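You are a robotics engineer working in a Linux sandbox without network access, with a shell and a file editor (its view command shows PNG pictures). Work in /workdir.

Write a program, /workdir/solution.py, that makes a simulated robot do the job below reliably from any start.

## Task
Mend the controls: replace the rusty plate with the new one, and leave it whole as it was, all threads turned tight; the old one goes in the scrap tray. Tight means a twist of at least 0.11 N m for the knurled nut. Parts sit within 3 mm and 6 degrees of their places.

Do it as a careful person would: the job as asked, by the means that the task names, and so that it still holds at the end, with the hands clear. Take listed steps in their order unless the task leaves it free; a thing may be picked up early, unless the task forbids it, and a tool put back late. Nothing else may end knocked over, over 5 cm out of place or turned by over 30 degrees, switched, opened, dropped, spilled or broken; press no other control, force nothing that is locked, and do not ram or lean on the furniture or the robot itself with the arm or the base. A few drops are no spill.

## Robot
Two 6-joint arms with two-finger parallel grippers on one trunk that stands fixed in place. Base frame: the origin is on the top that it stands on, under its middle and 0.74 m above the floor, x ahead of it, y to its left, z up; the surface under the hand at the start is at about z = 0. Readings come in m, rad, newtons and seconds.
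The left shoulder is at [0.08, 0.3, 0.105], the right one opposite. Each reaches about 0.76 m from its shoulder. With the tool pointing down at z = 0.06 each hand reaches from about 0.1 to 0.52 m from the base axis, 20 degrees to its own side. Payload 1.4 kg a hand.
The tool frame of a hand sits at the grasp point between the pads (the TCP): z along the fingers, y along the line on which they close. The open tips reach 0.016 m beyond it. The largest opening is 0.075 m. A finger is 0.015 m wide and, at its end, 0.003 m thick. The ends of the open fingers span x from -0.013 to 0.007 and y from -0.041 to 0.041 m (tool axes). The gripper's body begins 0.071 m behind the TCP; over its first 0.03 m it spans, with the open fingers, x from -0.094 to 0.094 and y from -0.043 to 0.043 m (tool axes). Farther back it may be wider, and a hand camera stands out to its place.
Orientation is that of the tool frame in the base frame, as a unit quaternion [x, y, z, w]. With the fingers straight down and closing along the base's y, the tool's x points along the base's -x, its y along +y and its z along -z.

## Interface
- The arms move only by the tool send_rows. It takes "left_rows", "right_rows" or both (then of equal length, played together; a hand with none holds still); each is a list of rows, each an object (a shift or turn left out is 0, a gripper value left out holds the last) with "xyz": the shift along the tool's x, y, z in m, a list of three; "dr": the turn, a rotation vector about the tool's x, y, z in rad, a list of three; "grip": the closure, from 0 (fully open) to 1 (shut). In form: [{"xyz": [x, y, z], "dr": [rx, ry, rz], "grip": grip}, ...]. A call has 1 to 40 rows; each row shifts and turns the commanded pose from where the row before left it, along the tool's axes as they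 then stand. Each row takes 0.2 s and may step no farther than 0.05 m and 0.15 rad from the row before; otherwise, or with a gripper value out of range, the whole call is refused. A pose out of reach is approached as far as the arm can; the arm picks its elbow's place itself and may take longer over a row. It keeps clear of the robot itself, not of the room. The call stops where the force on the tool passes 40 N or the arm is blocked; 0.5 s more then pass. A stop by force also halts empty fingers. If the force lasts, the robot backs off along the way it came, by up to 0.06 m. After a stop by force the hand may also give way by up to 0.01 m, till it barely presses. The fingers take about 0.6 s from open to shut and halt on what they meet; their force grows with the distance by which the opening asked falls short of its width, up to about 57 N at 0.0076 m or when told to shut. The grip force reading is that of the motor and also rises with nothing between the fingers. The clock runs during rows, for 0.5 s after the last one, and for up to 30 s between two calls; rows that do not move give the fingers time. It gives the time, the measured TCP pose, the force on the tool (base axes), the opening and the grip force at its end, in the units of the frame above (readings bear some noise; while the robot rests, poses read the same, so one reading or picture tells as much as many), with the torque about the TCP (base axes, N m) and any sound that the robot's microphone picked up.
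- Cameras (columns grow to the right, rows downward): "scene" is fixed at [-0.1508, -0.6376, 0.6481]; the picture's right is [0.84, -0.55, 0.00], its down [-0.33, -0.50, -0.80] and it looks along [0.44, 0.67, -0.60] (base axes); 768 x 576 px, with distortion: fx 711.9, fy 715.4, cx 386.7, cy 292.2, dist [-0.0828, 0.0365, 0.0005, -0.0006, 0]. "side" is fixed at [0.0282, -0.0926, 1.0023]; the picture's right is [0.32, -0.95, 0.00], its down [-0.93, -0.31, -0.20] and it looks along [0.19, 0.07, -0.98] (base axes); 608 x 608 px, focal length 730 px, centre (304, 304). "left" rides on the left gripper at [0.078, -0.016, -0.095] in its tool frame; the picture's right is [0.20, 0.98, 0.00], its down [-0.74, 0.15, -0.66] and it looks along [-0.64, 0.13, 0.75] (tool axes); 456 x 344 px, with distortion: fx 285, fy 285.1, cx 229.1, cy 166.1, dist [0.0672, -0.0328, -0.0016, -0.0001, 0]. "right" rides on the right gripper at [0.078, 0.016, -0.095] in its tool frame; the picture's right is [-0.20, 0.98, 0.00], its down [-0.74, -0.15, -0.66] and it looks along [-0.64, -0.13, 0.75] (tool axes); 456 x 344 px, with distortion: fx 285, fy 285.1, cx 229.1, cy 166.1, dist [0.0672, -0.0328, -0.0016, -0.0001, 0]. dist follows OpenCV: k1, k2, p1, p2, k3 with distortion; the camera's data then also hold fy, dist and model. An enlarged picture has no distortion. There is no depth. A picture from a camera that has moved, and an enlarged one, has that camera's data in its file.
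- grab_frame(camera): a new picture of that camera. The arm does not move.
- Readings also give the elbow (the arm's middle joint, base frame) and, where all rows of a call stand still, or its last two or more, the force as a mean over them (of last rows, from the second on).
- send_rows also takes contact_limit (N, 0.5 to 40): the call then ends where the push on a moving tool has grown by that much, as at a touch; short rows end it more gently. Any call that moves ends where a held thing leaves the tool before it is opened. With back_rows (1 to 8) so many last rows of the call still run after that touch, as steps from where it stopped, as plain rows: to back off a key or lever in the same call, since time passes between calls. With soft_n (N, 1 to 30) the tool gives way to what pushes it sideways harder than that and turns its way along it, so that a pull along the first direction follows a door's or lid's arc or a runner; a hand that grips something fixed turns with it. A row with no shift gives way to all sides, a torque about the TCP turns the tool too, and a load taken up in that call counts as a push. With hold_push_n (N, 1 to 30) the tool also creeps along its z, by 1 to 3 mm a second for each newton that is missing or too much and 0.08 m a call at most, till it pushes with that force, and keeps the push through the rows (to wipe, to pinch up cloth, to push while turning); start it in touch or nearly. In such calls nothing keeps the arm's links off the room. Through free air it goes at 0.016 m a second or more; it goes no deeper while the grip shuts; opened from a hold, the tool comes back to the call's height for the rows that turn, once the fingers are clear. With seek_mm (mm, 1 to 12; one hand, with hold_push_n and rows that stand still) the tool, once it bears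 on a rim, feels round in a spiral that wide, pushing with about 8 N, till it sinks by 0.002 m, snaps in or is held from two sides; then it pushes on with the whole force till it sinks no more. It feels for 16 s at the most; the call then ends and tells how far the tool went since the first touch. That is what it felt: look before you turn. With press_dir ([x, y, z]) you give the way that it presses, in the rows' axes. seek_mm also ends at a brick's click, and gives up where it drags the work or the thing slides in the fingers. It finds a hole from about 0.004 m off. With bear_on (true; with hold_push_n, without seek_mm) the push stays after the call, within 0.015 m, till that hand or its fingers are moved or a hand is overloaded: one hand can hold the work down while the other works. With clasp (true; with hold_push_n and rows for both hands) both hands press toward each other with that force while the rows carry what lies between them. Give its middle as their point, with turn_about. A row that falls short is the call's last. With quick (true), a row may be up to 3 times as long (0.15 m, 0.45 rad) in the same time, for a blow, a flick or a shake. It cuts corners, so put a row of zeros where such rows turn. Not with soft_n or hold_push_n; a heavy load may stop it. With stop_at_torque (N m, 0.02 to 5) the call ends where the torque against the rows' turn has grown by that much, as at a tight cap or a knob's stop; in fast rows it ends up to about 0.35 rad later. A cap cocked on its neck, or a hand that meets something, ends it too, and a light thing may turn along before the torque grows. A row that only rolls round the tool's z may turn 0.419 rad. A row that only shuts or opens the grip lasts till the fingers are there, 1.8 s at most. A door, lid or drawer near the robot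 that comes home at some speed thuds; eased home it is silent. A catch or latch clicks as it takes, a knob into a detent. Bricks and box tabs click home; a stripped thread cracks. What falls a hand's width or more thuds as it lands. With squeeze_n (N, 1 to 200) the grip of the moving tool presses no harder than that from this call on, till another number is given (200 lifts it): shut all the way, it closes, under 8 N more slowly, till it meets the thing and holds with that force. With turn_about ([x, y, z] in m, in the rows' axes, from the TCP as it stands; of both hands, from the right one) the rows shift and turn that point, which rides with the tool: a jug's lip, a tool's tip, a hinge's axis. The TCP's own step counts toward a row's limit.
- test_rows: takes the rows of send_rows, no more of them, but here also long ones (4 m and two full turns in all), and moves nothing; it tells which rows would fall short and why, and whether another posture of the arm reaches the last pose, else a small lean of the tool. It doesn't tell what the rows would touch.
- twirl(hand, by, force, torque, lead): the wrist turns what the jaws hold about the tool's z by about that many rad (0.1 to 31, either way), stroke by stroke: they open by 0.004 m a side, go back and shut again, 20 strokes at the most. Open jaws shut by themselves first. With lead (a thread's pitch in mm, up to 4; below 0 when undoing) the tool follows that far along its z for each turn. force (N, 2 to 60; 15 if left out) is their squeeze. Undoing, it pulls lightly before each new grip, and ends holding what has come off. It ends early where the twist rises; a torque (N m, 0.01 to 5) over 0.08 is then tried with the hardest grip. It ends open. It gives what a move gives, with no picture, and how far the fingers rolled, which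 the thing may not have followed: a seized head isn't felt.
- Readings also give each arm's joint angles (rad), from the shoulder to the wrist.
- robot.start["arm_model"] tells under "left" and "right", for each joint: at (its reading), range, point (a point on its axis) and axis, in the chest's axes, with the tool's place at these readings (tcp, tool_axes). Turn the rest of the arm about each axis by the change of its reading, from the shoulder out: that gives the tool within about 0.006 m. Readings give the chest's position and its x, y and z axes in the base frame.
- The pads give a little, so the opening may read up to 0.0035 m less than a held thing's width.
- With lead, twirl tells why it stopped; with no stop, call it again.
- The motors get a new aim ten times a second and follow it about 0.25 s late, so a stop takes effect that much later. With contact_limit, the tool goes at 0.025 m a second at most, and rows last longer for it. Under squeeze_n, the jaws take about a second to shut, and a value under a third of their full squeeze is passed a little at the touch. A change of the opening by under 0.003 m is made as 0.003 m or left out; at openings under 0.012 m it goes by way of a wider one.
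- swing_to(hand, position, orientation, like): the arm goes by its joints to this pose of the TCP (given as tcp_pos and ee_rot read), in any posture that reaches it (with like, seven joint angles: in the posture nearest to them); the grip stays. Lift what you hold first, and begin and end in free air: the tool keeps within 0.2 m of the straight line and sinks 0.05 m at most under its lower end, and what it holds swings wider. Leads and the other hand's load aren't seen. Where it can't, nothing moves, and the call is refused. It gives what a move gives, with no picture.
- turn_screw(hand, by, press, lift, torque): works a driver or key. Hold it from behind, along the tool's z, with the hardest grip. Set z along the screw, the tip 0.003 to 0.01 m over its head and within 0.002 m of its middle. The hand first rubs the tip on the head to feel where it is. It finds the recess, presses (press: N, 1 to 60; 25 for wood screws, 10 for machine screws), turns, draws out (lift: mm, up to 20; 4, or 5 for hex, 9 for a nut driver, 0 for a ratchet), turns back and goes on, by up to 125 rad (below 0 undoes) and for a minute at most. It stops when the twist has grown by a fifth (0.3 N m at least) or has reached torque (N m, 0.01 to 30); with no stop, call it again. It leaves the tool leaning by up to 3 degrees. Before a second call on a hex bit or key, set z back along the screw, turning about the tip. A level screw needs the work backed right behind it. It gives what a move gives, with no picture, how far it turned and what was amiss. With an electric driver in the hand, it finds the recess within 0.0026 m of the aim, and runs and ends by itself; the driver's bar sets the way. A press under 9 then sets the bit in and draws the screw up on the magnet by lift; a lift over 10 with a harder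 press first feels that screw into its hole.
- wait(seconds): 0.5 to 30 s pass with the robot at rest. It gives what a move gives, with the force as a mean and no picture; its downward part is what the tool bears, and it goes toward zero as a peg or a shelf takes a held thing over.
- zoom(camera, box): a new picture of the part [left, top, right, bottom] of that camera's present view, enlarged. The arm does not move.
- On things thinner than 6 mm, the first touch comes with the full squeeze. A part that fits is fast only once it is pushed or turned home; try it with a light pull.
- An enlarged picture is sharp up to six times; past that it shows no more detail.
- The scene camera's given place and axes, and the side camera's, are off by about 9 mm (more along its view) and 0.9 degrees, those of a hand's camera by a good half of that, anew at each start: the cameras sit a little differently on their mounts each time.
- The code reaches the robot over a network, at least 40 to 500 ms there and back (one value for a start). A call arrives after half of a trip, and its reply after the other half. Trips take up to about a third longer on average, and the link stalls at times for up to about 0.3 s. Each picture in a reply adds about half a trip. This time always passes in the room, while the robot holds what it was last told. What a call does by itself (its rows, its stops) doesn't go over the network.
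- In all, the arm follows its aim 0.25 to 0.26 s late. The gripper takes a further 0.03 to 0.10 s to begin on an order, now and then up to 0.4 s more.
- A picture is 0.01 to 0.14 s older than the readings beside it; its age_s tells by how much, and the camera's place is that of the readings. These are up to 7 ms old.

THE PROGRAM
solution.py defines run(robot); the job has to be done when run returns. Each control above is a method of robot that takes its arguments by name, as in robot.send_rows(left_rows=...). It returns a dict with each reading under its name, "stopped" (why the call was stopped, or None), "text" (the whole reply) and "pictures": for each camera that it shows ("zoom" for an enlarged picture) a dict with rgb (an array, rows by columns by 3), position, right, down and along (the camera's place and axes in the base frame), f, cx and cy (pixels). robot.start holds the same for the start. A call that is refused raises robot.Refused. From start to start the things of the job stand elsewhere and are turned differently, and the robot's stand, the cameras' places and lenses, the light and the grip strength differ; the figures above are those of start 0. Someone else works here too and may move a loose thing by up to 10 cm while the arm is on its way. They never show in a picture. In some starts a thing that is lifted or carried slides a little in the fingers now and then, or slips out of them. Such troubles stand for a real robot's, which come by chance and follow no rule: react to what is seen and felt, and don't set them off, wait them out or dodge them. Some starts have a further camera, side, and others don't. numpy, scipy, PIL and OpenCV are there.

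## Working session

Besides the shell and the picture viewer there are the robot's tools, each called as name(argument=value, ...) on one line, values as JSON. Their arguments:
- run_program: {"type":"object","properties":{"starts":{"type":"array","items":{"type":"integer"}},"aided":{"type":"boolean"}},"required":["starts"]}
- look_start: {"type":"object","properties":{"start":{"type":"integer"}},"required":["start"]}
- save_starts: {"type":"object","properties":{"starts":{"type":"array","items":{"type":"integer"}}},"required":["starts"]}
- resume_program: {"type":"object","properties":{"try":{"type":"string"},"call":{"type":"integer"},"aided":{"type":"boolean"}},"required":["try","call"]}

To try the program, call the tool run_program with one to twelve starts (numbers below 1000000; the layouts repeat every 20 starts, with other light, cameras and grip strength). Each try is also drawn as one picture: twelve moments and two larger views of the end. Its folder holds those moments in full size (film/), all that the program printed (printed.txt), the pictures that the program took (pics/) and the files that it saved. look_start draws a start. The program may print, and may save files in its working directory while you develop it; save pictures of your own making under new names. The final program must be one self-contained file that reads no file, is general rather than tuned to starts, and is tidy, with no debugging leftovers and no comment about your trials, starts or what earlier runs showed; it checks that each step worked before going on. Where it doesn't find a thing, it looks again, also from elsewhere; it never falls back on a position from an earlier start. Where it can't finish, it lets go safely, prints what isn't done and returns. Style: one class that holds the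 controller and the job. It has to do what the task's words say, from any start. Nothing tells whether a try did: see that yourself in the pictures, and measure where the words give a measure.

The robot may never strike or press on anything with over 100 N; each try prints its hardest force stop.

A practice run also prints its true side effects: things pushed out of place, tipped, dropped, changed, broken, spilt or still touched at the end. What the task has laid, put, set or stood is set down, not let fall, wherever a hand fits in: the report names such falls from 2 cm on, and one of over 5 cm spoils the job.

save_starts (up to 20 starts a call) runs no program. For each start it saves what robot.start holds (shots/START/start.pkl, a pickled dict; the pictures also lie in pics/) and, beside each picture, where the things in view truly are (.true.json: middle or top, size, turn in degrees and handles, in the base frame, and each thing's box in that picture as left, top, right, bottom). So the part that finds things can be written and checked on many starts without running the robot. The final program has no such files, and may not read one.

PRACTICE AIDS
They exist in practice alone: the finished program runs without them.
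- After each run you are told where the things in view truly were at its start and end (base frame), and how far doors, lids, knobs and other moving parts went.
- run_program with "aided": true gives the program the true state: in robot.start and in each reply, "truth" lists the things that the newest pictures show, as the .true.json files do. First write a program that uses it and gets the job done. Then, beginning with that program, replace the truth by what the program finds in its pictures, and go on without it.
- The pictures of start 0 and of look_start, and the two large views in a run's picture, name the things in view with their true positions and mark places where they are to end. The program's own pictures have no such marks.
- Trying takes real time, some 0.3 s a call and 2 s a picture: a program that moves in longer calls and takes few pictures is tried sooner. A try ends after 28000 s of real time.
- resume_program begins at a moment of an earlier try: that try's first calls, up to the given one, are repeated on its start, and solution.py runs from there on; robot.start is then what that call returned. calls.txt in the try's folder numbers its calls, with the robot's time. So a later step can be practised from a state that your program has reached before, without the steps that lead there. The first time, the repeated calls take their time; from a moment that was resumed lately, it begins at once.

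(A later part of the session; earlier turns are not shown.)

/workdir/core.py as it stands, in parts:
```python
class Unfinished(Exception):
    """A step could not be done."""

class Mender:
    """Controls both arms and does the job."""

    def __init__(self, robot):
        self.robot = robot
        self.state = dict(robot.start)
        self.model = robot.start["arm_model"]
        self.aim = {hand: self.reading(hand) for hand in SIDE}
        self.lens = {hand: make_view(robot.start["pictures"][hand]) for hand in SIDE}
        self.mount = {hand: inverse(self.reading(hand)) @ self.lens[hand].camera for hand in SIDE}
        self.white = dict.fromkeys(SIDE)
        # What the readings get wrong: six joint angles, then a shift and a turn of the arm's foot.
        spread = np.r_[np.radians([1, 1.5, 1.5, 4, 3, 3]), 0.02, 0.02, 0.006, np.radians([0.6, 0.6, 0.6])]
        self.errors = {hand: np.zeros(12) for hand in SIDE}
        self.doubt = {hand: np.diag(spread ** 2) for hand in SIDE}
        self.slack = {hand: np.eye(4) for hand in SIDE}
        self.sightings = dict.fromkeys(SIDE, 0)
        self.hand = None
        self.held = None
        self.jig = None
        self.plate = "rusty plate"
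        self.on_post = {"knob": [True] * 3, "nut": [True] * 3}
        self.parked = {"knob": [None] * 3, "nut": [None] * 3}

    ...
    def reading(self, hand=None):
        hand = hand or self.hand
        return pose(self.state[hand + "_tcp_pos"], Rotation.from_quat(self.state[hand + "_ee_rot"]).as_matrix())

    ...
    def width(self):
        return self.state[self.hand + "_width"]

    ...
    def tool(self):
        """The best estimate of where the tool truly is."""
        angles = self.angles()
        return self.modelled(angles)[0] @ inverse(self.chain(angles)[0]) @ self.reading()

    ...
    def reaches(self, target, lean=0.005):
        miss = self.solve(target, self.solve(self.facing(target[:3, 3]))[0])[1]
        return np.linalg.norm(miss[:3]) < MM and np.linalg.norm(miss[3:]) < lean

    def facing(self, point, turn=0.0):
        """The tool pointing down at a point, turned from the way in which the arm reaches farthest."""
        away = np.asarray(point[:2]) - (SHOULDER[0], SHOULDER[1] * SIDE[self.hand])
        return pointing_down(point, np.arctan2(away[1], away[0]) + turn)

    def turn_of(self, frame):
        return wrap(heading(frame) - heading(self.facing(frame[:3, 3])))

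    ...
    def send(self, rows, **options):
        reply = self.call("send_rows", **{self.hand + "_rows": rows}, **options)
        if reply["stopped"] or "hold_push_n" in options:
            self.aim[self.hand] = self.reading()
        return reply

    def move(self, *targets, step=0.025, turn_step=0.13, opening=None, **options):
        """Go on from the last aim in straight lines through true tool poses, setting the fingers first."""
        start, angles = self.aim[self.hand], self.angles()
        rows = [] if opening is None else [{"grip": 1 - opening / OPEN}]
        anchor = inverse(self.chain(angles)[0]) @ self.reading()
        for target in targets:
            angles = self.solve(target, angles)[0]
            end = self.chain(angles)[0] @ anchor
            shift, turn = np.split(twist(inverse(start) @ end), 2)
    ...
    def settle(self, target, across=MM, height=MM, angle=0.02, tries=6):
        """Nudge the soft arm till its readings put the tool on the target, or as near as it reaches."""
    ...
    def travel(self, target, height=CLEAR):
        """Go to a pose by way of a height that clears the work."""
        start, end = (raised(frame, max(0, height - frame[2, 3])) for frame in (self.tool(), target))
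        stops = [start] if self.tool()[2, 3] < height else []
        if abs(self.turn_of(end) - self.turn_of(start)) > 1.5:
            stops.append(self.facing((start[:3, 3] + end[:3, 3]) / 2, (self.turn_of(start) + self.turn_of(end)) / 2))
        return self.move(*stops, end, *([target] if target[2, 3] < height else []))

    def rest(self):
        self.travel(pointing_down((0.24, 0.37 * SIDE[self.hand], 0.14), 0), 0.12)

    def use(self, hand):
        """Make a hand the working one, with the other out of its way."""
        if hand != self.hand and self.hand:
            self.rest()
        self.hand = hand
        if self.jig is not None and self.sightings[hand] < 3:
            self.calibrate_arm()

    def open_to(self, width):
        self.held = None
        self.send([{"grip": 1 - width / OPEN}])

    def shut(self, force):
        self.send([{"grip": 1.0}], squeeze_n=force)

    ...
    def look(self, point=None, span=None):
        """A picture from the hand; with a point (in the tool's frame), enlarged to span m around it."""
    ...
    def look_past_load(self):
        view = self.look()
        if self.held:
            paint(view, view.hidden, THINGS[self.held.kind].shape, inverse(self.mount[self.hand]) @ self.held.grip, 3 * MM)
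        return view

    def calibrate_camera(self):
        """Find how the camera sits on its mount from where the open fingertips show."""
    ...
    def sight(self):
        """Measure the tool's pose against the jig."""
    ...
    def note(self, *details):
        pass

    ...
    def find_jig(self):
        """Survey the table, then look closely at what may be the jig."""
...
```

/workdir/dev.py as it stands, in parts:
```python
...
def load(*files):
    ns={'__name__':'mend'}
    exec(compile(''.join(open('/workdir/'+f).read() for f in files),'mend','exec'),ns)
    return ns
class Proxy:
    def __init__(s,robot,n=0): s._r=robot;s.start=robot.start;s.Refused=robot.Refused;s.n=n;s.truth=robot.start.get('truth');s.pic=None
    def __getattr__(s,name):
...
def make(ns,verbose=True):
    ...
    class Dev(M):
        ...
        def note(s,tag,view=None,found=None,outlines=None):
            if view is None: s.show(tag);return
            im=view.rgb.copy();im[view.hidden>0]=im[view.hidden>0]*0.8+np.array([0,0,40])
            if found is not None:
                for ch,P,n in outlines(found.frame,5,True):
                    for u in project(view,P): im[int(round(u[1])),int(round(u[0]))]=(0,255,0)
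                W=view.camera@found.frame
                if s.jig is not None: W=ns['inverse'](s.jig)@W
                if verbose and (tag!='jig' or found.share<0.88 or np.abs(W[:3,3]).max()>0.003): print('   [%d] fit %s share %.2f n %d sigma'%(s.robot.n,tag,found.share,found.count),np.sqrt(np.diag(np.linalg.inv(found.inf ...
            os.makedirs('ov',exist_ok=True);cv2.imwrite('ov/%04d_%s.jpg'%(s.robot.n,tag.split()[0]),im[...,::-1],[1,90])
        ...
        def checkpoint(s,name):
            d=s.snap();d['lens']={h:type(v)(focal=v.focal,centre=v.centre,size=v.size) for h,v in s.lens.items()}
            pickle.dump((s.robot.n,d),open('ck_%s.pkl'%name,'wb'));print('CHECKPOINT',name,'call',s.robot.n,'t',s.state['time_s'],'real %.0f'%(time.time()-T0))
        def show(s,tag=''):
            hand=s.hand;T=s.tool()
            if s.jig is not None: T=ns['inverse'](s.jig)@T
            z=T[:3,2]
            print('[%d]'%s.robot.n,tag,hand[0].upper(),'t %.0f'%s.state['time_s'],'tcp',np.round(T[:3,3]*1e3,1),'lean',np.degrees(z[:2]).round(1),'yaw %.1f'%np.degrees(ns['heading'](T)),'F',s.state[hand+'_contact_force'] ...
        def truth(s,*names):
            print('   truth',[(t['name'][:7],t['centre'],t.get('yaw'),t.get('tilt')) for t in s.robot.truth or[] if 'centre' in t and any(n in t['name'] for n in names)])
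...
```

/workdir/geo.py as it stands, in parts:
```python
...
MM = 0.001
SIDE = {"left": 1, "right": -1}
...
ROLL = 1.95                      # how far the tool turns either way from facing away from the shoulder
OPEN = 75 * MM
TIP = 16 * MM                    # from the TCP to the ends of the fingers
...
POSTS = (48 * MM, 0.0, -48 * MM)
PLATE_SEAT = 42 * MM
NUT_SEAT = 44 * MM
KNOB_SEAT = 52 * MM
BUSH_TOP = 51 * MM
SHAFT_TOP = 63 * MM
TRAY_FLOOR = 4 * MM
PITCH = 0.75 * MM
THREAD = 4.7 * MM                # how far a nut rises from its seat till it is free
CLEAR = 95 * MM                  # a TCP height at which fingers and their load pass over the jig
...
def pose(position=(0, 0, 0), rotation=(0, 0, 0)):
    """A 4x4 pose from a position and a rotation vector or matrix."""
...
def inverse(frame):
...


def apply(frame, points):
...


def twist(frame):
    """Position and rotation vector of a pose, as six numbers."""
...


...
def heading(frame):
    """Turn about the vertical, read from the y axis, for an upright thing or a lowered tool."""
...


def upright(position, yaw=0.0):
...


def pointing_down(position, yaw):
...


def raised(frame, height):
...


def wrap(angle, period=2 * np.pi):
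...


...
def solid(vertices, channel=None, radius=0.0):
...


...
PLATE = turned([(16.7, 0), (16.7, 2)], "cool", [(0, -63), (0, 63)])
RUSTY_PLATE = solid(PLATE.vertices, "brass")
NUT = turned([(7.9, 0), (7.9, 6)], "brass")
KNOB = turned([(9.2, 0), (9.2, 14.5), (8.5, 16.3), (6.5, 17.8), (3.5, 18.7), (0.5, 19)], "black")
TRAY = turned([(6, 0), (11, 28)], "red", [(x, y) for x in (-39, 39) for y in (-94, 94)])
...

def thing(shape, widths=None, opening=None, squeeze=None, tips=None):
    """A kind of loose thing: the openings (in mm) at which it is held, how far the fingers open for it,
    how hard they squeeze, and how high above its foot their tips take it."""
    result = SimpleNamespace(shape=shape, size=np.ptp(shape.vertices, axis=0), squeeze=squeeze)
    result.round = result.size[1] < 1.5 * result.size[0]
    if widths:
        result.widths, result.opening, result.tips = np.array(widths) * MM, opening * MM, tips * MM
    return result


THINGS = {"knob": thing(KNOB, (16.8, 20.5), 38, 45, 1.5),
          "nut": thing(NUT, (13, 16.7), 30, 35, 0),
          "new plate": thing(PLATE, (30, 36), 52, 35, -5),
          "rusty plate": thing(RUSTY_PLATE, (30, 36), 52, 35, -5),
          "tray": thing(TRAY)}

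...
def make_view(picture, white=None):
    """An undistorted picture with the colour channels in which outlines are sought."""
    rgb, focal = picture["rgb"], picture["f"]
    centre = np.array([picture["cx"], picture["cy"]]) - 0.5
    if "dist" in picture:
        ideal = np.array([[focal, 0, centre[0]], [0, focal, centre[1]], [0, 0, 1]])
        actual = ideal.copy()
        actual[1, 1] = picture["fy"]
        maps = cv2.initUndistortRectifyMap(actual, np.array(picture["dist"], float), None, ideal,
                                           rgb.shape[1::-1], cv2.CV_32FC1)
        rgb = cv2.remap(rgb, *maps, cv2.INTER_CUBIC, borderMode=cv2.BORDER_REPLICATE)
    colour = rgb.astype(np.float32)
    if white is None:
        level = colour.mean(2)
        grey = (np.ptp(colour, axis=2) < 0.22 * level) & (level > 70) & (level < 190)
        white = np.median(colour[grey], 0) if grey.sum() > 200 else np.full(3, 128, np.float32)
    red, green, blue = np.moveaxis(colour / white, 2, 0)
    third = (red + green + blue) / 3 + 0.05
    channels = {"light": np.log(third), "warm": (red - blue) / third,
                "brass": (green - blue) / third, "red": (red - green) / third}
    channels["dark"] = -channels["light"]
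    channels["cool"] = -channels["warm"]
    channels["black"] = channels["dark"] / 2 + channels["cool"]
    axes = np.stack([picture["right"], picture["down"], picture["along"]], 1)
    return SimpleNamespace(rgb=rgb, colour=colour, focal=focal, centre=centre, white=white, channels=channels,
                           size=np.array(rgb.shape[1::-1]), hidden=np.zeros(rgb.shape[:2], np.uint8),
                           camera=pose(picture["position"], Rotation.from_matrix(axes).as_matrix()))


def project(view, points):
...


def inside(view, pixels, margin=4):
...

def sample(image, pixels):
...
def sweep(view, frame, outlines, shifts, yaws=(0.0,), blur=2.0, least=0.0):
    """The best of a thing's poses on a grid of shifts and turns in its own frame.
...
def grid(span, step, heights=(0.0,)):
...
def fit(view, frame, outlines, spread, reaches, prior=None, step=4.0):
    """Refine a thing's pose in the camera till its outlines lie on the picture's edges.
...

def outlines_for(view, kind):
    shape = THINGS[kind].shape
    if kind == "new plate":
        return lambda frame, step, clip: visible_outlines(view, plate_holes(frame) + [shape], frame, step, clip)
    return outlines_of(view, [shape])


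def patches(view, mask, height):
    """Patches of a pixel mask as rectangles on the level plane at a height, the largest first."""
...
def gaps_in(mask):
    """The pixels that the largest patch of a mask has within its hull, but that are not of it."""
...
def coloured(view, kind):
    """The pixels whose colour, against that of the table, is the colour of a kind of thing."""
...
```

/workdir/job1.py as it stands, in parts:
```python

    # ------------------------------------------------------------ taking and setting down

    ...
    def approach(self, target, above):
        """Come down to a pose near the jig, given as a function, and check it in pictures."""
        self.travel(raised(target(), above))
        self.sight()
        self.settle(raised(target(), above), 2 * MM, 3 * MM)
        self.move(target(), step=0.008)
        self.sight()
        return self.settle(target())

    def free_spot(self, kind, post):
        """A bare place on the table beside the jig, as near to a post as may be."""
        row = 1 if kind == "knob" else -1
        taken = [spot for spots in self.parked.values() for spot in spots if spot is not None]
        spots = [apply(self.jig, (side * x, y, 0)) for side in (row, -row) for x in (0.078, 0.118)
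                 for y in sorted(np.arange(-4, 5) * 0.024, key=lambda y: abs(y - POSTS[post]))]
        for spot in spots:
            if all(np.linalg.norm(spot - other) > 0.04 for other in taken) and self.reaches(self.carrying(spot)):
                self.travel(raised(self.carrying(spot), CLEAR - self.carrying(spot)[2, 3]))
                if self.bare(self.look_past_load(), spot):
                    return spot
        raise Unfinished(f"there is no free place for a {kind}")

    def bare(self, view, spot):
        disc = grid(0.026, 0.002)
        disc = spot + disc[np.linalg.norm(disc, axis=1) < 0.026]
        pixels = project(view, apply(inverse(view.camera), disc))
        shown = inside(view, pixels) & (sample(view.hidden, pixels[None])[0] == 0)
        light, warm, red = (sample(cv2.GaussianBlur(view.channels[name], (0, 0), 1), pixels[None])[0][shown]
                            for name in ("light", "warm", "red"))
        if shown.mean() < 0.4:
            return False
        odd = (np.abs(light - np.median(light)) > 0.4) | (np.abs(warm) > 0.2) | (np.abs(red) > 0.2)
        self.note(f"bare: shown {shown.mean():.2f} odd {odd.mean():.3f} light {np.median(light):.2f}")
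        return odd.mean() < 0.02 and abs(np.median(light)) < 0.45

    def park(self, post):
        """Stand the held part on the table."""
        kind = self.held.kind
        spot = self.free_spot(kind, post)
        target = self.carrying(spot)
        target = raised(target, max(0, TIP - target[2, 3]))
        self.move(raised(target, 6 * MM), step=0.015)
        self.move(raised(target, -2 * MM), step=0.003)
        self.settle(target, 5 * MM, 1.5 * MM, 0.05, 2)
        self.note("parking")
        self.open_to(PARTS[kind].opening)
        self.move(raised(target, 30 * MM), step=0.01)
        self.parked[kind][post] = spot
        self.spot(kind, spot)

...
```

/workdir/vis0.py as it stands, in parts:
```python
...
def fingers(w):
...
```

View /workdir/v/a.png

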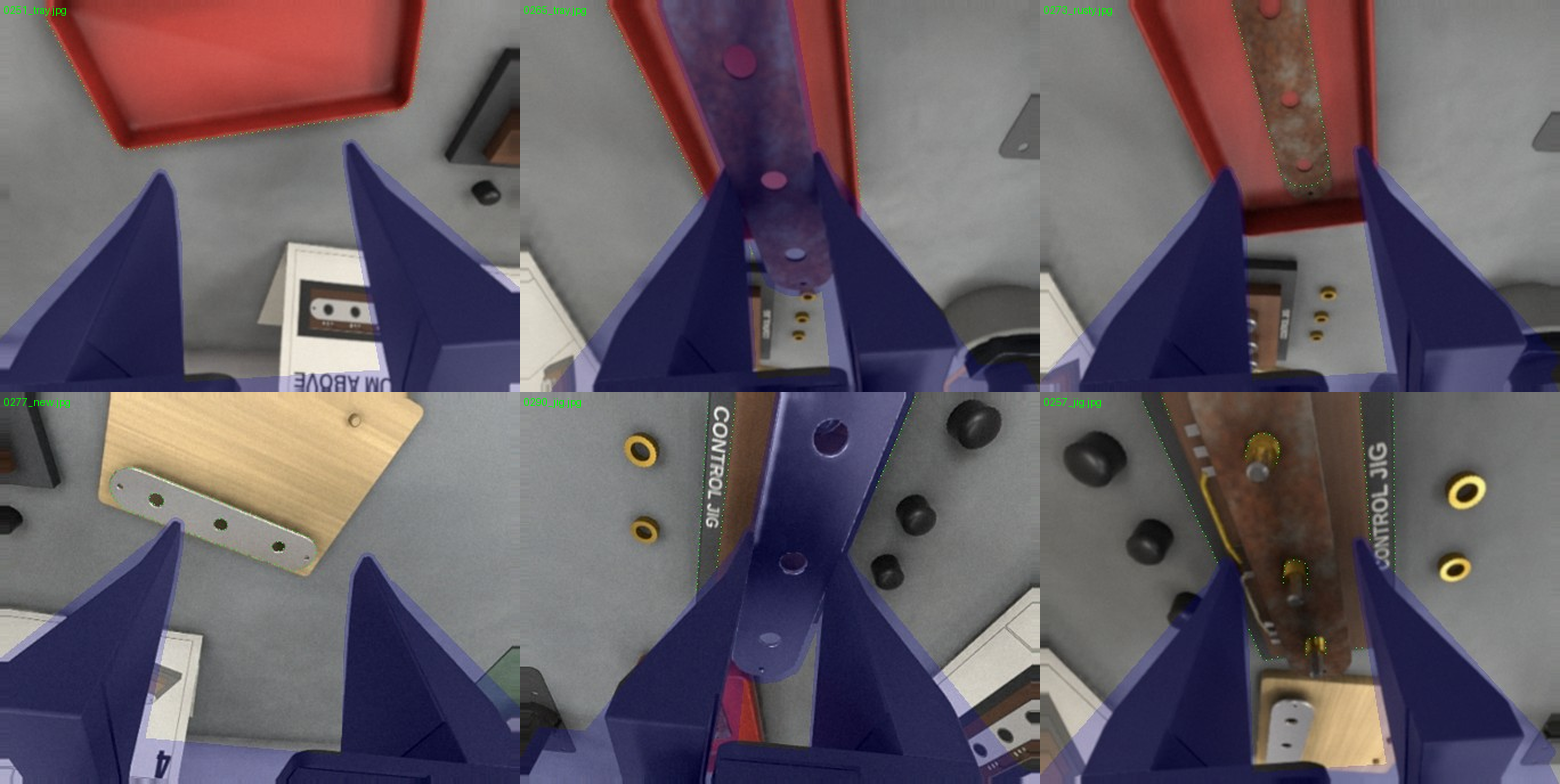

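```bash
cd /workdir && cp job.py job_v1.py && cp core.py core_v1.py && cp geo.py geo_v1.py && python3 - <<'E'
import re
g=open('geo.py').read()
g=g.replace('''    channels["cool"] = -channels["warm"]
''','''    channels["cool"] = -channels["warm"]
    channels["pale"] = -channels["red"]
''')
g=g.replace('''def thing(shape, widths=None, opening=None, squeeze=None, tips=None):''','''def thing(shape, channels, widths=None, opening=None, squeeze=None, tips=None):''')
g=g.replace('''    """A kind of loose thing: the openings (in mm) at which it is held, how far the fingers open for it,
    how hard they squeeze, and how high above its foot their tips take it."""
    result = SimpleNamespace(shape=shape, size=np.ptp(shape.vertices, axis=0), squeeze=squeeze)''','''    """A kind of loose thing: the channels in which it may stand out, the openings (in mm) at which it is held,
    how far the fingers open for it, how hard they squeeze, and how high above its foot their tips take it."""
    result = SimpleNamespace(shape=shape, channels=channels, size=np.ptp(shape.vertices, axis=0), squeeze=squeeze)''')
g=g.replace('''THINGS = {"knob": thing(KNOB, (16.8, 20.5), 38, 45, 1.5),
          "nut": thing(NUT, (13, 16.7), 30, 35, 0),
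          "new plate": thing(PLATE, (30, 36), 52, 35, -5),
          "rusty plate": thing(RUSTY_PLATE, (30, 36), 52, 35, -5),
          "tray": thing(TRAY)}''','''THINGS = {"knob": thing(KNOB, ["black"], (16.5, 20.5), 38, 45, 1.5),
          "nut": thing(NUT, ["brass"], (13, 16.7), 30, 35, 0),
          "new plate": thing(PLATE, ["cool", "light", "dark"], (30, 36), 52, 35, -5),
          "rusty plate": thing(PLATE, ["warm", "pale"], (30, 36), 52, 35, -5),
          "tray": thing(TRAY, ["red"])}''')
g=g.replace('''RUSTY_PLATE = solid(PLATE.vertices, "brass")
''','')
g=g.replace('''def outlines_for(view, kind):
    shape = THINGS[kind].shape
    if kind == "new plate":''','''def outlines_for(view, kind, channel):
    shape = solid(THINGS[kind].shape.vertices, channel)
    if (kind, channel) == ("new plate", "cool"):''')
open('geo.py','w').write(g)

c=open('core.py').read()
c=c.replace('''class Mender:
''','''class Slipped(Exception):
    """The held thing has left the fingers."""


class Mender:
''')
c=c.replace('''            self.aim[self.hand] = self.reading()
        return reply

    def move''','''            self.aim[self.hand] = self.reading()
        if self.held and not self.holding(self.held.kind):
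            self.lost, self.held = self.tool() @ self.held.grip, None
            raise Slipped
        return reply

    def holding(self, kind):
        low, high = THINGS[kind].widths
        return low < self.width() < high

    def move''')
c=c.replace('''        self.held = None
        self.jig = None
''','''        self.held = None
        self.lost = None
        self.jig = None
''')
open('core.py','w').write(c)
E
cat > job.py <<'E'

    # ------------------------------------------------------------ finding loose things

    def match(self, view, kind, frame, span, yaws=np.radians(np.arange(-9, 10, 3))):
        """The pose of a thing in a view, sought within span m of a pose; None if it is not there."""
        for channel in THINGS[kind].channels:
            outlines, start = outlines_for(view, kind, channel), inverse(view.camera) @ frame
            if THINGS[kind].round:
                start = sweep(view, start, outlines, grid(span, 0.5 * MM))
                found = fit(view, start, outlines, [5 * MM, 5 * MM, 0.7 * MM, 0.01, 0.01, 0.001], (8, 6, 4, 3))
            else:
                if span:
                    start = sweep(view, start, outlines, grid(span, max(3 * MM, span / 16)), yaws, least=0.15)
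                found = fit(view, start, outlines, [0.02, 0.02, 0.003, 0.02, 0.02, 0.1], (8, 6, 4, 3, 2, 2), step=3)
            self.note(f"{kind} {channel}", view, found, outlines)
            if found.share > (0.5 if kind == "knob" else 0.7) and found.count > 30:
                world = view.camera @ found.frame
                return upright(world[:3, 3], heading(world))
        return None

    def spot(self, kind, frame, span=0.015):
        """Look for a thing near a pose, a small one in an enlarged picture."""
        if THINGS[kind].round:
            middle = frame[:3, 3] + (0, 0, THINGS[kind].size[2] / 2)
            return self.match(self.look(apply(inverse(self.tool()), middle), 0.045 + 2 * span), kind, frame, span)
        return self.match(self.look_past_load(), kind, frame, span)

    def viewpoints(self, guess):
        """Poses from which to look for a thing: over a guess first, then all round it."""
        rings = [(0, 0)] + [(radius, angle) for radius, count in ((0.08, 4), (0.16, 6))
                            for angle in np.linspace(0, 2 * np.pi, count, endpoint=False)]
        for radius, angle in rings:
            x, y = guess[:2] + radius * np.array([np.sin(angle), np.cos(angle)])
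            target = self.facing((np.clip(x, 0.2, self.jig[0, 3] + 0.1), y, 0.135)) @ pose((0.025, 0, 0))
            if self.reaches(target, 0.3):
                yield target

    def search(self, kind, guess):
        """The pose of a thing that is thought to be near a point."""
        for target in self.viewpoints(guess):
            self.travel(target)
            view = self.look_past_load()
            for frame, span, yaws in self.candidates(view, kind)[:3]:
                if THINGS[kind].round:
                    self.travel(self.facing((*frame[:2, 3], CLEAR)))
                    found = self.spot(kind, frame, span)
                else:
                    found = self.match(view, kind, frame, span, yaws)
                if found is not None:
                    return found
        raise Unfinished(f"the {kind} was not found")

    def candidates(self, view, kind):
        """(pose, doubt in m, turns to try) of the patches of colour in a view that may be a kind of thing."""
        if kind == "tray":
            found = [patch for patch in patches(view, coloured(view, kind), 0.028) if patch.area > 1e-3]
            return [(upright((*patch.middle, 0)), 0.08, np.radians(np.arange(0, 180, 5))) for patch in found[:1]]
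        if kind == "new plate":
            boards = [patch for patch in patches(view, coloured(view, kind), 0.012) if patch.area > 3e-3]
            found = [patch for patch in patches(view, gaps_in(coloured(view, kind)), 0.02) if patch.length > 0.06]
            return [(upright((*patch.middle, 0.019), patch.yaw), 0.045, np.radians(np.arange(-9, 10, 3)))
                    for patch in found if boards]
        return []

    # ------------------------------------------------------------ taking and setting down

    def on_jig(self, post, height):
        return apply(self.jig, (0, POSTS[post], height))

    def use_nearer(self, point):
        self.use("left" if point[1] > 0 else "right")

    def grasp(self, kind, frame):
        """The most upright tool pose in which the arm can take a thing that lies at a pose, and lift it."""
        point, tips = frame[:3, 3], THINGS[kind].tips
        if point[2] < 5 * MM:
            tips = max(tips, 0)
        if THINGS[kind].round:
            yaws = [heading(self.facing(point))]
        else:
            along = heading(self.jig) - SIDE[self.hand] * np.pi / 2
            yaws = along + wrap(heading(frame) - heading(self.jig), np.pi) + np.array([0, np.pi])
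        for lean in np.arange(0, 0.4, 0.04):
            for yaw in yaws:
                excess = self.turn_of(pointing_down(point, yaw))
                excess -= np.clip(excess, -ROLL, ROLL)
                target = pointing_down(point, yaw - excess) @ pose(rotation=(0, -lean, 0)) @ pose((0, 0, -TIP - tips))
                if abs(excess) < 0.15 and self.reaches(target) and self.reaches(raised(target, 0.03)):
                    return target
        raise Unfinished(f"the {kind} is out of reach")

    def take(self, kind, frame):
        """Shut the fingers on a thing that lies at a pose; tells whether they hold it."""
        yaw = heading(self.tool()) + (0 if THINGS[kind].round else np.pi / 2)
        self.shut(THINGS[kind].squeeze)
        self.note("took")
        if self.holding(kind):
            self.hold(kind, inverse(self.tool()) @ upright(frame[:3, 3], yaw))
        return self.holding(kind)

    def hold(self, kind, grip):
        grip[1, 3] = 0
        self.held = SimpleNamespace(kind=kind, grip=grip)

    def carrying(self, point, yaw=None):
        """The tool pose that has the held thing upright with its foot on a point, and a long one along a yaw."""
        if yaw is None:
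            return upright(point, heading(self.facing(point))) @ inverse(self.held.grip)
        both = [upright(point, yaw + turn) @ inverse(self.held.grip) for turn in (0, np.pi)]
        return min(both, key=lambda target: abs(self.turn_of(target)))

    def approach(self, target, above):
        """Come down to a pose near the jig, given as a function, and check it in pictures."""
        self.travel(raised(target(), above))
        self.sight()
        self.settle(raised(target(), above), 2 * MM, 3 * MM)
        self.move(target(), step=0.008)
        self.sight()
        return self.settle(target())

    def fetch(self, kind, frame):
        """Pick up a thing that was last seen at a pose."""
        for _ in range(5):
            self.open_to(THINGS[kind].opening)
            self.travel(raised(self.grasp(kind, frame), 0.03))
            seen = self.spot(kind, frame)
            if seen is not None:
                self.settle(raised(self.grasp(kind, seen), 0.03), 2 * MM, 3 * MM)
                self.move(self.grasp(kind, seen), step=0.008)
                frame, seen = seen, self.spot(kind, seen, 6 * MM)
            if seen is not None:
                self.settle(self.grasp(kind, seen), 1.5 * MM, 0.8 * MM, 0.03)
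                self.note("taking")
                if self.take(kind, seen):
                    self.move(raised(self.tool(), 0.025), step=0.008)
                    self.measure_grip()
                    return
                self.open_to(THINGS[kind].opening)
            self.note("TROUBLE fetch")
            frame = self.search(kind, frame[:3, 3])
        raise Unfinished(f"the {kind} could not be picked up")

    def measure_grip(self):
        """See how the held thing sits between the fingers."""
        kind, grip = self.held.kind, self.held.grip
        to_camera = inverse(self.mount[self.hand])
        if THINGS[kind].round:
            view = self.look(apply(grip, (0, 0, THINGS[kind].size[2] / 2)), 0.05)
            spread = [2 * MM, 0.3 * MM, 0.7 * MM, 0.005, 0.03, 0.001]
        else:
            view = self.look()
            spread = [0.5 * MM, 3 * MM, 2 * MM, 0.05, 0.01, 0.01]
        outlines = outlines_for(view, kind, THINGS[kind].channels[0])
        found = fit(view, to_camera @ grip, outlines, spread, (10, 8, 6, 4, 3, 2), step=3)
        self.note("held", view, found, outlines)
        print("   grip", twist(inverse(grip) @ self.mount[self.hand] @ found.frame) * np.r_[[1e3] * 3, [57.3] * 3],
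              (self.mount[self.hand] @ found.frame)[:3, 3] * 1e3)
        if found.share > 0.6 and found.count > 20:
            self.held.grip = self.mount[self.hand] @ found.frame

    def free_spot(self, kind, post):
        """A bare place on the table beside the jig, as near to a post as may be."""
        row = 1 if kind == "knob" else -1
        taken = [frame[:3, 3] for frames in self.parked.values() for frame in frames if frame is not None]
        spots = [apply(self.jig, (side * x, y, 0)) for side in (row, -row) for x in (0.078, 0.118)
                 for y in sorted(np.arange(-4, 5) * 0.024, key=lambda y: abs(y - POSTS[post]))]
        for spot in spots:
            if all(np.linalg.norm(spot - other) > 0.04 for other in taken) and self.reaches(self.carrying(spot)):
                self.travel(raised(self.carrying(spot), CLEAR - self.carrying(spot)[2, 3]))
                if self.bare(self.look_past_load(), spot):
                    return spot
        raise Unfinished(f"there is no free place for a {kind}")

    def bare(self, view, spot):
        disc = grid(0.026, 0.002)
        disc = spot + disc[np.linalg.norm(disc, axis=1) < 0.026]
        pixels = project(view, apply(inverse(view.camera), disc))
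        shown = inside(view, pixels) & (sample(view.hidden, pixels[None])[0] == 0)
        light, warm, red = (sample(cv2.GaussianBlur(view.channels[name], (0, 0), 1), pixels[None])[0][shown]
                            for name in ("light", "warm", "red"))
        if shown.mean() < 0.4:
            return False
        odd = (np.abs(light - np.median(light)) > 0.4) | (np.abs(warm) > 0.2) | (np.abs(red) > 0.2)
        self.note(f"bare: shown {shown.mean():.2f} odd {odd.mean():.3f} light {np.median(light):.2f}")
        return odd.mean() < 0.02 and abs(np.median(light)) < 0.45

    def set_down(self, target, floor=0.0):
        """Lower the held thing till it or the fingertips touch a floor, let go and draw back."""
        target = raised(target, max(0, floor - apply(target, (0, 0, TIP))[2]))
        self.move(raised(target, 6 * MM), step=0.015)
        self.move(raised(target, -2 * MM), step=0.003)
        self.settle(target, 5 * MM, 1.5 * MM, 0.05, 2)
        self.note("setting down")
        self.aim[self.hand] = self.reading()
        self.move(raised(self.tool(), MM))
        self.note("eased")
        self.open_to(THINGS[self.held.kind].opening)
        self.move(raised(target, 30 * MM), step=0.01)

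    def park(self, post):
        """Stand the held part on the table."""
        kind = self.held.kind
        self.measure_grip()
        spot = self.free_spot(kind, post)
        self.set_down(self.carrying(spot))
        seen = self.spot(kind, upright(spot))
        if seen is None:
            self.note("TROUBLE park")
        self.parked[kind][post] = upright(spot) if seen is None else seen

    # ------------------------------------------------------------ taking the controls apart

    def pull_knob(self, post):
        self.use_nearer(self.on_jig(post, 0))
        self.open_to(THINGS["knob"].opening)
        self.approach(lambda: self.grasp("knob", upright(self.on_jig(post, KNOB_SEAT))), 25 * MM)
        if not self.take("knob", upright(self.on_jig(post, KNOB_SEAT))):
            raise Unfinished("no knob")
        self.move(raised(self.tool(), CLEAR - self.tool()[2, 3]), step=0.005)
        self.note("pulled")
        self.on_post["knob"][post] = False
        self.park(post)

    def over_nut(self, post, height, turn=0.0):
        """The tool at a post, with its tips a height above the plate."""
        return self.facing(self.on_jig(post, NUT_SEAT + TIP + height), turn)

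    def stroke_range(self, post):
        """The turns of the tool between which it stays upright over a post."""
        ends = []
        for sign in (-1, 1):
            turn = 0.3
            while turn < 1.85 and self.reaches(self.over_nut(post, 8 * MM, sign * (turn + 0.1))):
                turn += 0.1
            ends.append(sign * turn)
        return ends

    def roll(self, post, end, heights, pace=0.3, **options):
        """Turn the tool about a post, while its tips pass through some heights above the plate."""
        start = wrap(heading(self.tool()) - heading(self.over_nut(post, 0)))
        shares = np.linspace(0, 1, int(max(3, np.ceil(abs(end - start) / pace))) + 1)[1:]
        heights = np.interp(shares, np.linspace(0, 1, len(heights)), heights)
        targets = [self.over_nut(post, height, start + share * (end - start)) for share, height in zip(shares, heights)]
        if pace > 0.13:
            options.update(quick=True, turn_step=0.4)
        return self.move(*targets, **options)

    def wind_back(self, post, turn, rise):
        """Let go of a nut that stands a rise above its seat, and place the fingers for the next stroke."""
        height = max(0.6 * MM, rise - 0.5 * MM)
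        self.held = None
        self.roll(post, turn, [height + lift * MM for lift in (1, 3, 3, 3, 0)], opening=26 * MM)
        self.settle(self.over_nut(post, height, turn), 2 * MM, 0.6 * MM + rise / 4, 0.04)
        self.note("settled")
        return height

    def unscrew_nut(self, post):
        self.use_nearer(self.on_jig(post, 0))
        self.open_to(THINGS["nut"].opening)
        self.approach(lambda: self.over_nut(post, 3 * MM), 25 * MM)
        self.on_post["nut"][post] = None
        low, high = self.stroke_range(post)
        lead = PITCH * (high - low) / (2 * np.pi)
        rise = 0.0
        for stroke in range(int(2 * THREAD / lead)):
            height = self.wind_back(post, low, rise)
            before = self.tool()
            self.roll(post, high, [height, height + lead], opening=0, squeeze_n=40 if stroke else 60)
            self.note("rolled")
            grip = inverse(before) @ upright(self.on_jig(post, NUT_SEAT + rise), heading(before))
            rise = min(rise + lead, THREAD)
            if rise == THREAD:
                before = self.tool()
                self.move(self.over_nut(post, height + 13 * MM, high), step=0.004)
                self.note("pulled")
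                if self.tool()[2, 3] - before[2, 3] > 6 * MM and self.holding("nut"):
                    break
                self.move(self.over_nut(post, height, high), step=0.006)
        else:
            raise Unfinished("a nut did not come off")
        self.hold("nut", grip)
        self.move(self.facing(self.on_jig(post, CLEAR), high), step=0.006)
        self.on_post["nut"][post] = False
        self.park(post)

    def scrap_plate(self):
        self.use("right")
        self.open_to(THINGS["rusty plate"].opening)
        self.approach(lambda: self.grasp("rusty plate", raised(self.jig, PLATE_SEAT)), 30 * MM)
        if not self.take("rusty plate", raised(self.jig, PLATE_SEAT)):
            raise Unfinished("no plate")
        self.move(raised(self.tool(), 0.035), step=0.004)
        self.note("lifted")
        self.plate = None
        tray = self.search("tray", apply(self.jig, (0, -0.26, 0)))
        self.travel(self.carrying((*tray[:2, 3], 0.06), heading(tray)))
        if self.spot("tray", tray, 0) is None:
            self.note("TROUBLE tray")
        self.measure_grip()
        self.set_down(self.carrying((*tray[:2, 3], TRAY_FLOOR), heading(tray)), TRAY_FLOOR)
        self.travel(self.facing((*tray[:2, 3], 0.135)) @ pose((0.025, 0, 0)))
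        view = self.look()
        self.match(view, "rusty plate", raised(tray, TRAY_FLOOR), 0.015)
        self.match(view, "tray", tray, 0.015)

    # ------------------------------------------------------------ putting the controls together

    def foot(self):
        """Where the held thing's foot is, in the jig's frame."""
        return (inverse(self.jig) @ self.tool() @ self.held.grip)[:3, 3]

    def over_post(self, post, height, shift=(0, 0)):
        """The tool pose that has the held thing on a post's axis, with its foot at a height."""
        point = apply(self.jig, (shift[0], POSTS[post] + shift[1], height))
        return self.carrying(point, None if THINGS[self.held.kind].round else heading(self.jig))

    def bring(self, post):
        """Carry the held thing to just above a post, and measure both there."""
        self.travel(self.over_post(post, SHAFT_TOP + 10 * MM))
        self.sight()
        self.measure_grip()
        self.settle(self.over_post(post, SHAFT_TOP + 5 * MM), 2 * MM, 2 * MM)
        self.sight()

    def lower_past(self, post, ledge):
        """Lower the held thing past a ledge on a post; where it catches, circle lightly till it sinks."""
        for centre in np.array([(0, 0), (0, 0), (1, 0), (-1, 0), (0, 1), (0, -1)]) * 1.5 * MM:
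            self.move(self.over_post(post, ledge + 4 * MM, centre), step=0.005)
            self.settle(self.over_post(post, ledge + 2 * MM, centre), 0.7 * MM, MM, 0.015, 4)
            self.move(self.over_post(post, ledge - 4 * MM, centre), step=0.003)
            print("   down", ledge, centre * 1e3, self.foot() * 1e3 - (0, POSTS[post] * 1e3, 0))
            if self.foot()[2] > ledge - 1.2 * MM:
                circles = [self.over_post(post, ledge - (0.5 + 4 * share) * MM,
                                          centre + (3 + 3 * share) * MM * np.array([np.cos(angle), np.sin(angle)]))
                           for share, angle in np.linspace((0, 0), (1, 8 * np.pi), 33)]
                self.move(*circles, self.over_post(post, ledge - 4 * MM, centre))
                print("   circled", self.foot() * 1e3 - (0, POSTS[post] * 1e3, 0))
            if self.foot()[2] < ledge - 1.2 * MM:
                return True
        return False

    def fit_plate(self):
        self.use("left")
        self.open_to(OPEN)
        self.fetch("new plate", self.search("new plate", apply(self.jig, (0.03, 0.245, 0))))
        self.bring(1)
        if not (self.lower_past(1, SHAFT_TOP) and self.lower_past(1, BUSH_TOP)):
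            raise Unfinished("the new plate does not go over the posts")
        self.move(self.over_post(1, PLATE_SEAT - 3 * MM), step=0.003)
        self.note(f"plate foot {self.foot() * 1e3}")
        self.move(self.over_post(1, PLATE_SEAT + MM))
        self.open_to(THINGS["new plate"].opening)
        self.plate = "new plate"
        self.move(raised(self.tool(), 0.035), step=0.01)

    def twist_felt(self):
        return self.state[self.hand + "_wrist_torque"][2]

    def fit_nut(self, post):
        self.use_nearer(self.on_jig(post, 0))
        self.fetch("nut", self.parked["nut"][post])
        self.parked["nut"][post] = None
        self.bring(post)
        if not (self.lower_past(post, SHAFT_TOP) and self.lower_past(post, BUSH_TOP)):
            raise Unfinished("a nut does not go on its post")
        self.on_post["nut"][post] = None
        low, high = self.stroke_range(post)
        lead = PITCH * (high - low) / (2 * np.pi)
        height = self.tool()[2, 3] - TIP - NUT_SEAT
        self.held = None
        self.roll(post, low, [height - 4 * MM] * 2, pace=0.12)
        self.note("started")
        rise, free = THREAD - lead / 2, [self.twist_felt()]
        for stroke in range(int(2 * THREAD / lead)):
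            height = self.wind_back(post, high, rise)
            press = 3 * MM if stroke < 2 else 0
            self.roll(post, low, [height - press, height - press - lead], opening=0, squeeze_n=40)
            self.note("rolled")
            rise = max(rise - lead, 0)
            if not self.holding("nut") or self.twist_felt() > np.median(free) + 0.1:
                height = self.wind_back(post, 0.3, rise)
                self.roll(post, -0.3, [height] * 2, pace=0.1, opening=0, squeeze_n=45)
                self.note(f"tightened over {np.median(free)}")
                if self.holding("nut") and self.twist_felt() > np.median(free) + 0.14:
                    break
            else:
                free.append(self.twist_felt())
        else:
            raise Unfinished("a nut does not get tight")
        self.open_to(26 * MM)
        self.on_post["nut"][post] = True
        self.move(raised(self.tool(), 0.03), step=0.01)
        self.sight()
        self.spot("nut", upright(self.on_jig(post, NUT_SEAT)), 3 * MM)

    def fit_knob(self, post):
        self.use_nearer(self.on_jig(post, 0))
        self.fetch("knob", self.parked["knob"][post])
        self.parked["knob"][post] = None
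        self.bring(post)
        if not self.lower_past(post, SHAFT_TOP):
            raise Unfinished("a knob does not go on its shaft")
        self.move(self.over_post(post, KNOB_SEAT), step=0.004)
        for beyond in (18 * MM, 30 * MM):
            reply = self.move(self.over_post(post, KNOB_SEAT - beyond), step=0.003)
            self.note(f"pushed {self.foot() * 1e3}")
            if "snap" in reply["text"]:
                break
        self.move(self.over_post(post, KNOB_SEAT), step=0.008)
        self.note(f"eased {self.foot() * 1e3}")
        self.open_to(THINGS["knob"].opening)
        self.on_post["knob"][post] = True
        self.move(raised(self.tool(), 0.03), step=0.01)
        self.sight()
        self.spot("knob", upright(self.on_jig(post, KNOB_SEAT)), 3 * MM)

    def posts(self):
        """The posts in the order that spares a change of hands."""
        return [0, 1, 2] if self.hand == "left" else [2, 1, 0]

    def mend(self):
        for hand in ("right", "left"):
            self.use(hand)
            self.calibrate_camera()
        self.find_jig()
        for step in (self.pull_knob, self.unscrew_nut):
            for post in self.posts():
                self.note(f"STEP {step.__name__} {post}")
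                step(post)
        self.note("STEP scrap_plate")
        self.scrap_plate()
        self.note("STEP fit_plate")
        self.fit_plate()
        for step in (self.fit_nut, self.fit_knob):
            for post in self.posts():
                self.note(f"STEP {step.__name__} {post}")
                step(post)
        self.rest()
E
python3 - <<'E'
d=open('/workdir/dev.py').read()
d=d.replace('''            if view is None: s.show(tag);return
''','''            if view is None:
                if tag.startswith('STEP'): s.checkpoint('_'.join(tag.split()[1:]))
                s.show(tag)
                if tag.startswith(('STEP','TROUBLE')): s.moved()
                return
''')
d=d.replace('''        def truth(s,*names):''','''        def moved(s):
            """print what the truth shows to have changed place"""
            out=[]
            for t in s.robot.truth or[]:
                if 'centre' not in t: continue
                old=s.robot.known.setdefault(t['name'],[])
                if not any(np.abs(np.array(t['centre'])-o).max()<0.0025 for o in old):
                    old.append(np.array(t['centre']));out.append((t['name'],t['centre'],t.get('yaw'),t.get('tilt')))
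            if out: print('   NEWLY',out)
        def truth(s,*names):''')
d=d.replace("s.pic=None","s.pic=None;s.known={}")
d+='''def full(ns,robot):
    m=make(ns)(robot);m.moved()
    try: m.mend();print('DONE t',m.state['time_s'],'real %.0f'%(time.time()-T0),'cpu %.0f'%time.process_time())
    except Exception:
        traceback.print_exc(file=sys.stdout);m.checkpoint('failed');m.show('FAILED');m.robot.wait(seconds=1);m.robot.grab_frame(camera='scene');m.moved();m.look();m.moved()
'''
open('/workdir/dev.py','w').write(d)
E
cat > solution.py <<'E'
import sys; sys.path.insert(0,'/workdir')
import dev
ns=dev.load('geo.py','core.py','job.py')
def run(robot):
    dev.full(ns,robot)
E
python3 -c "import solution"
```

```text
(no output)
```

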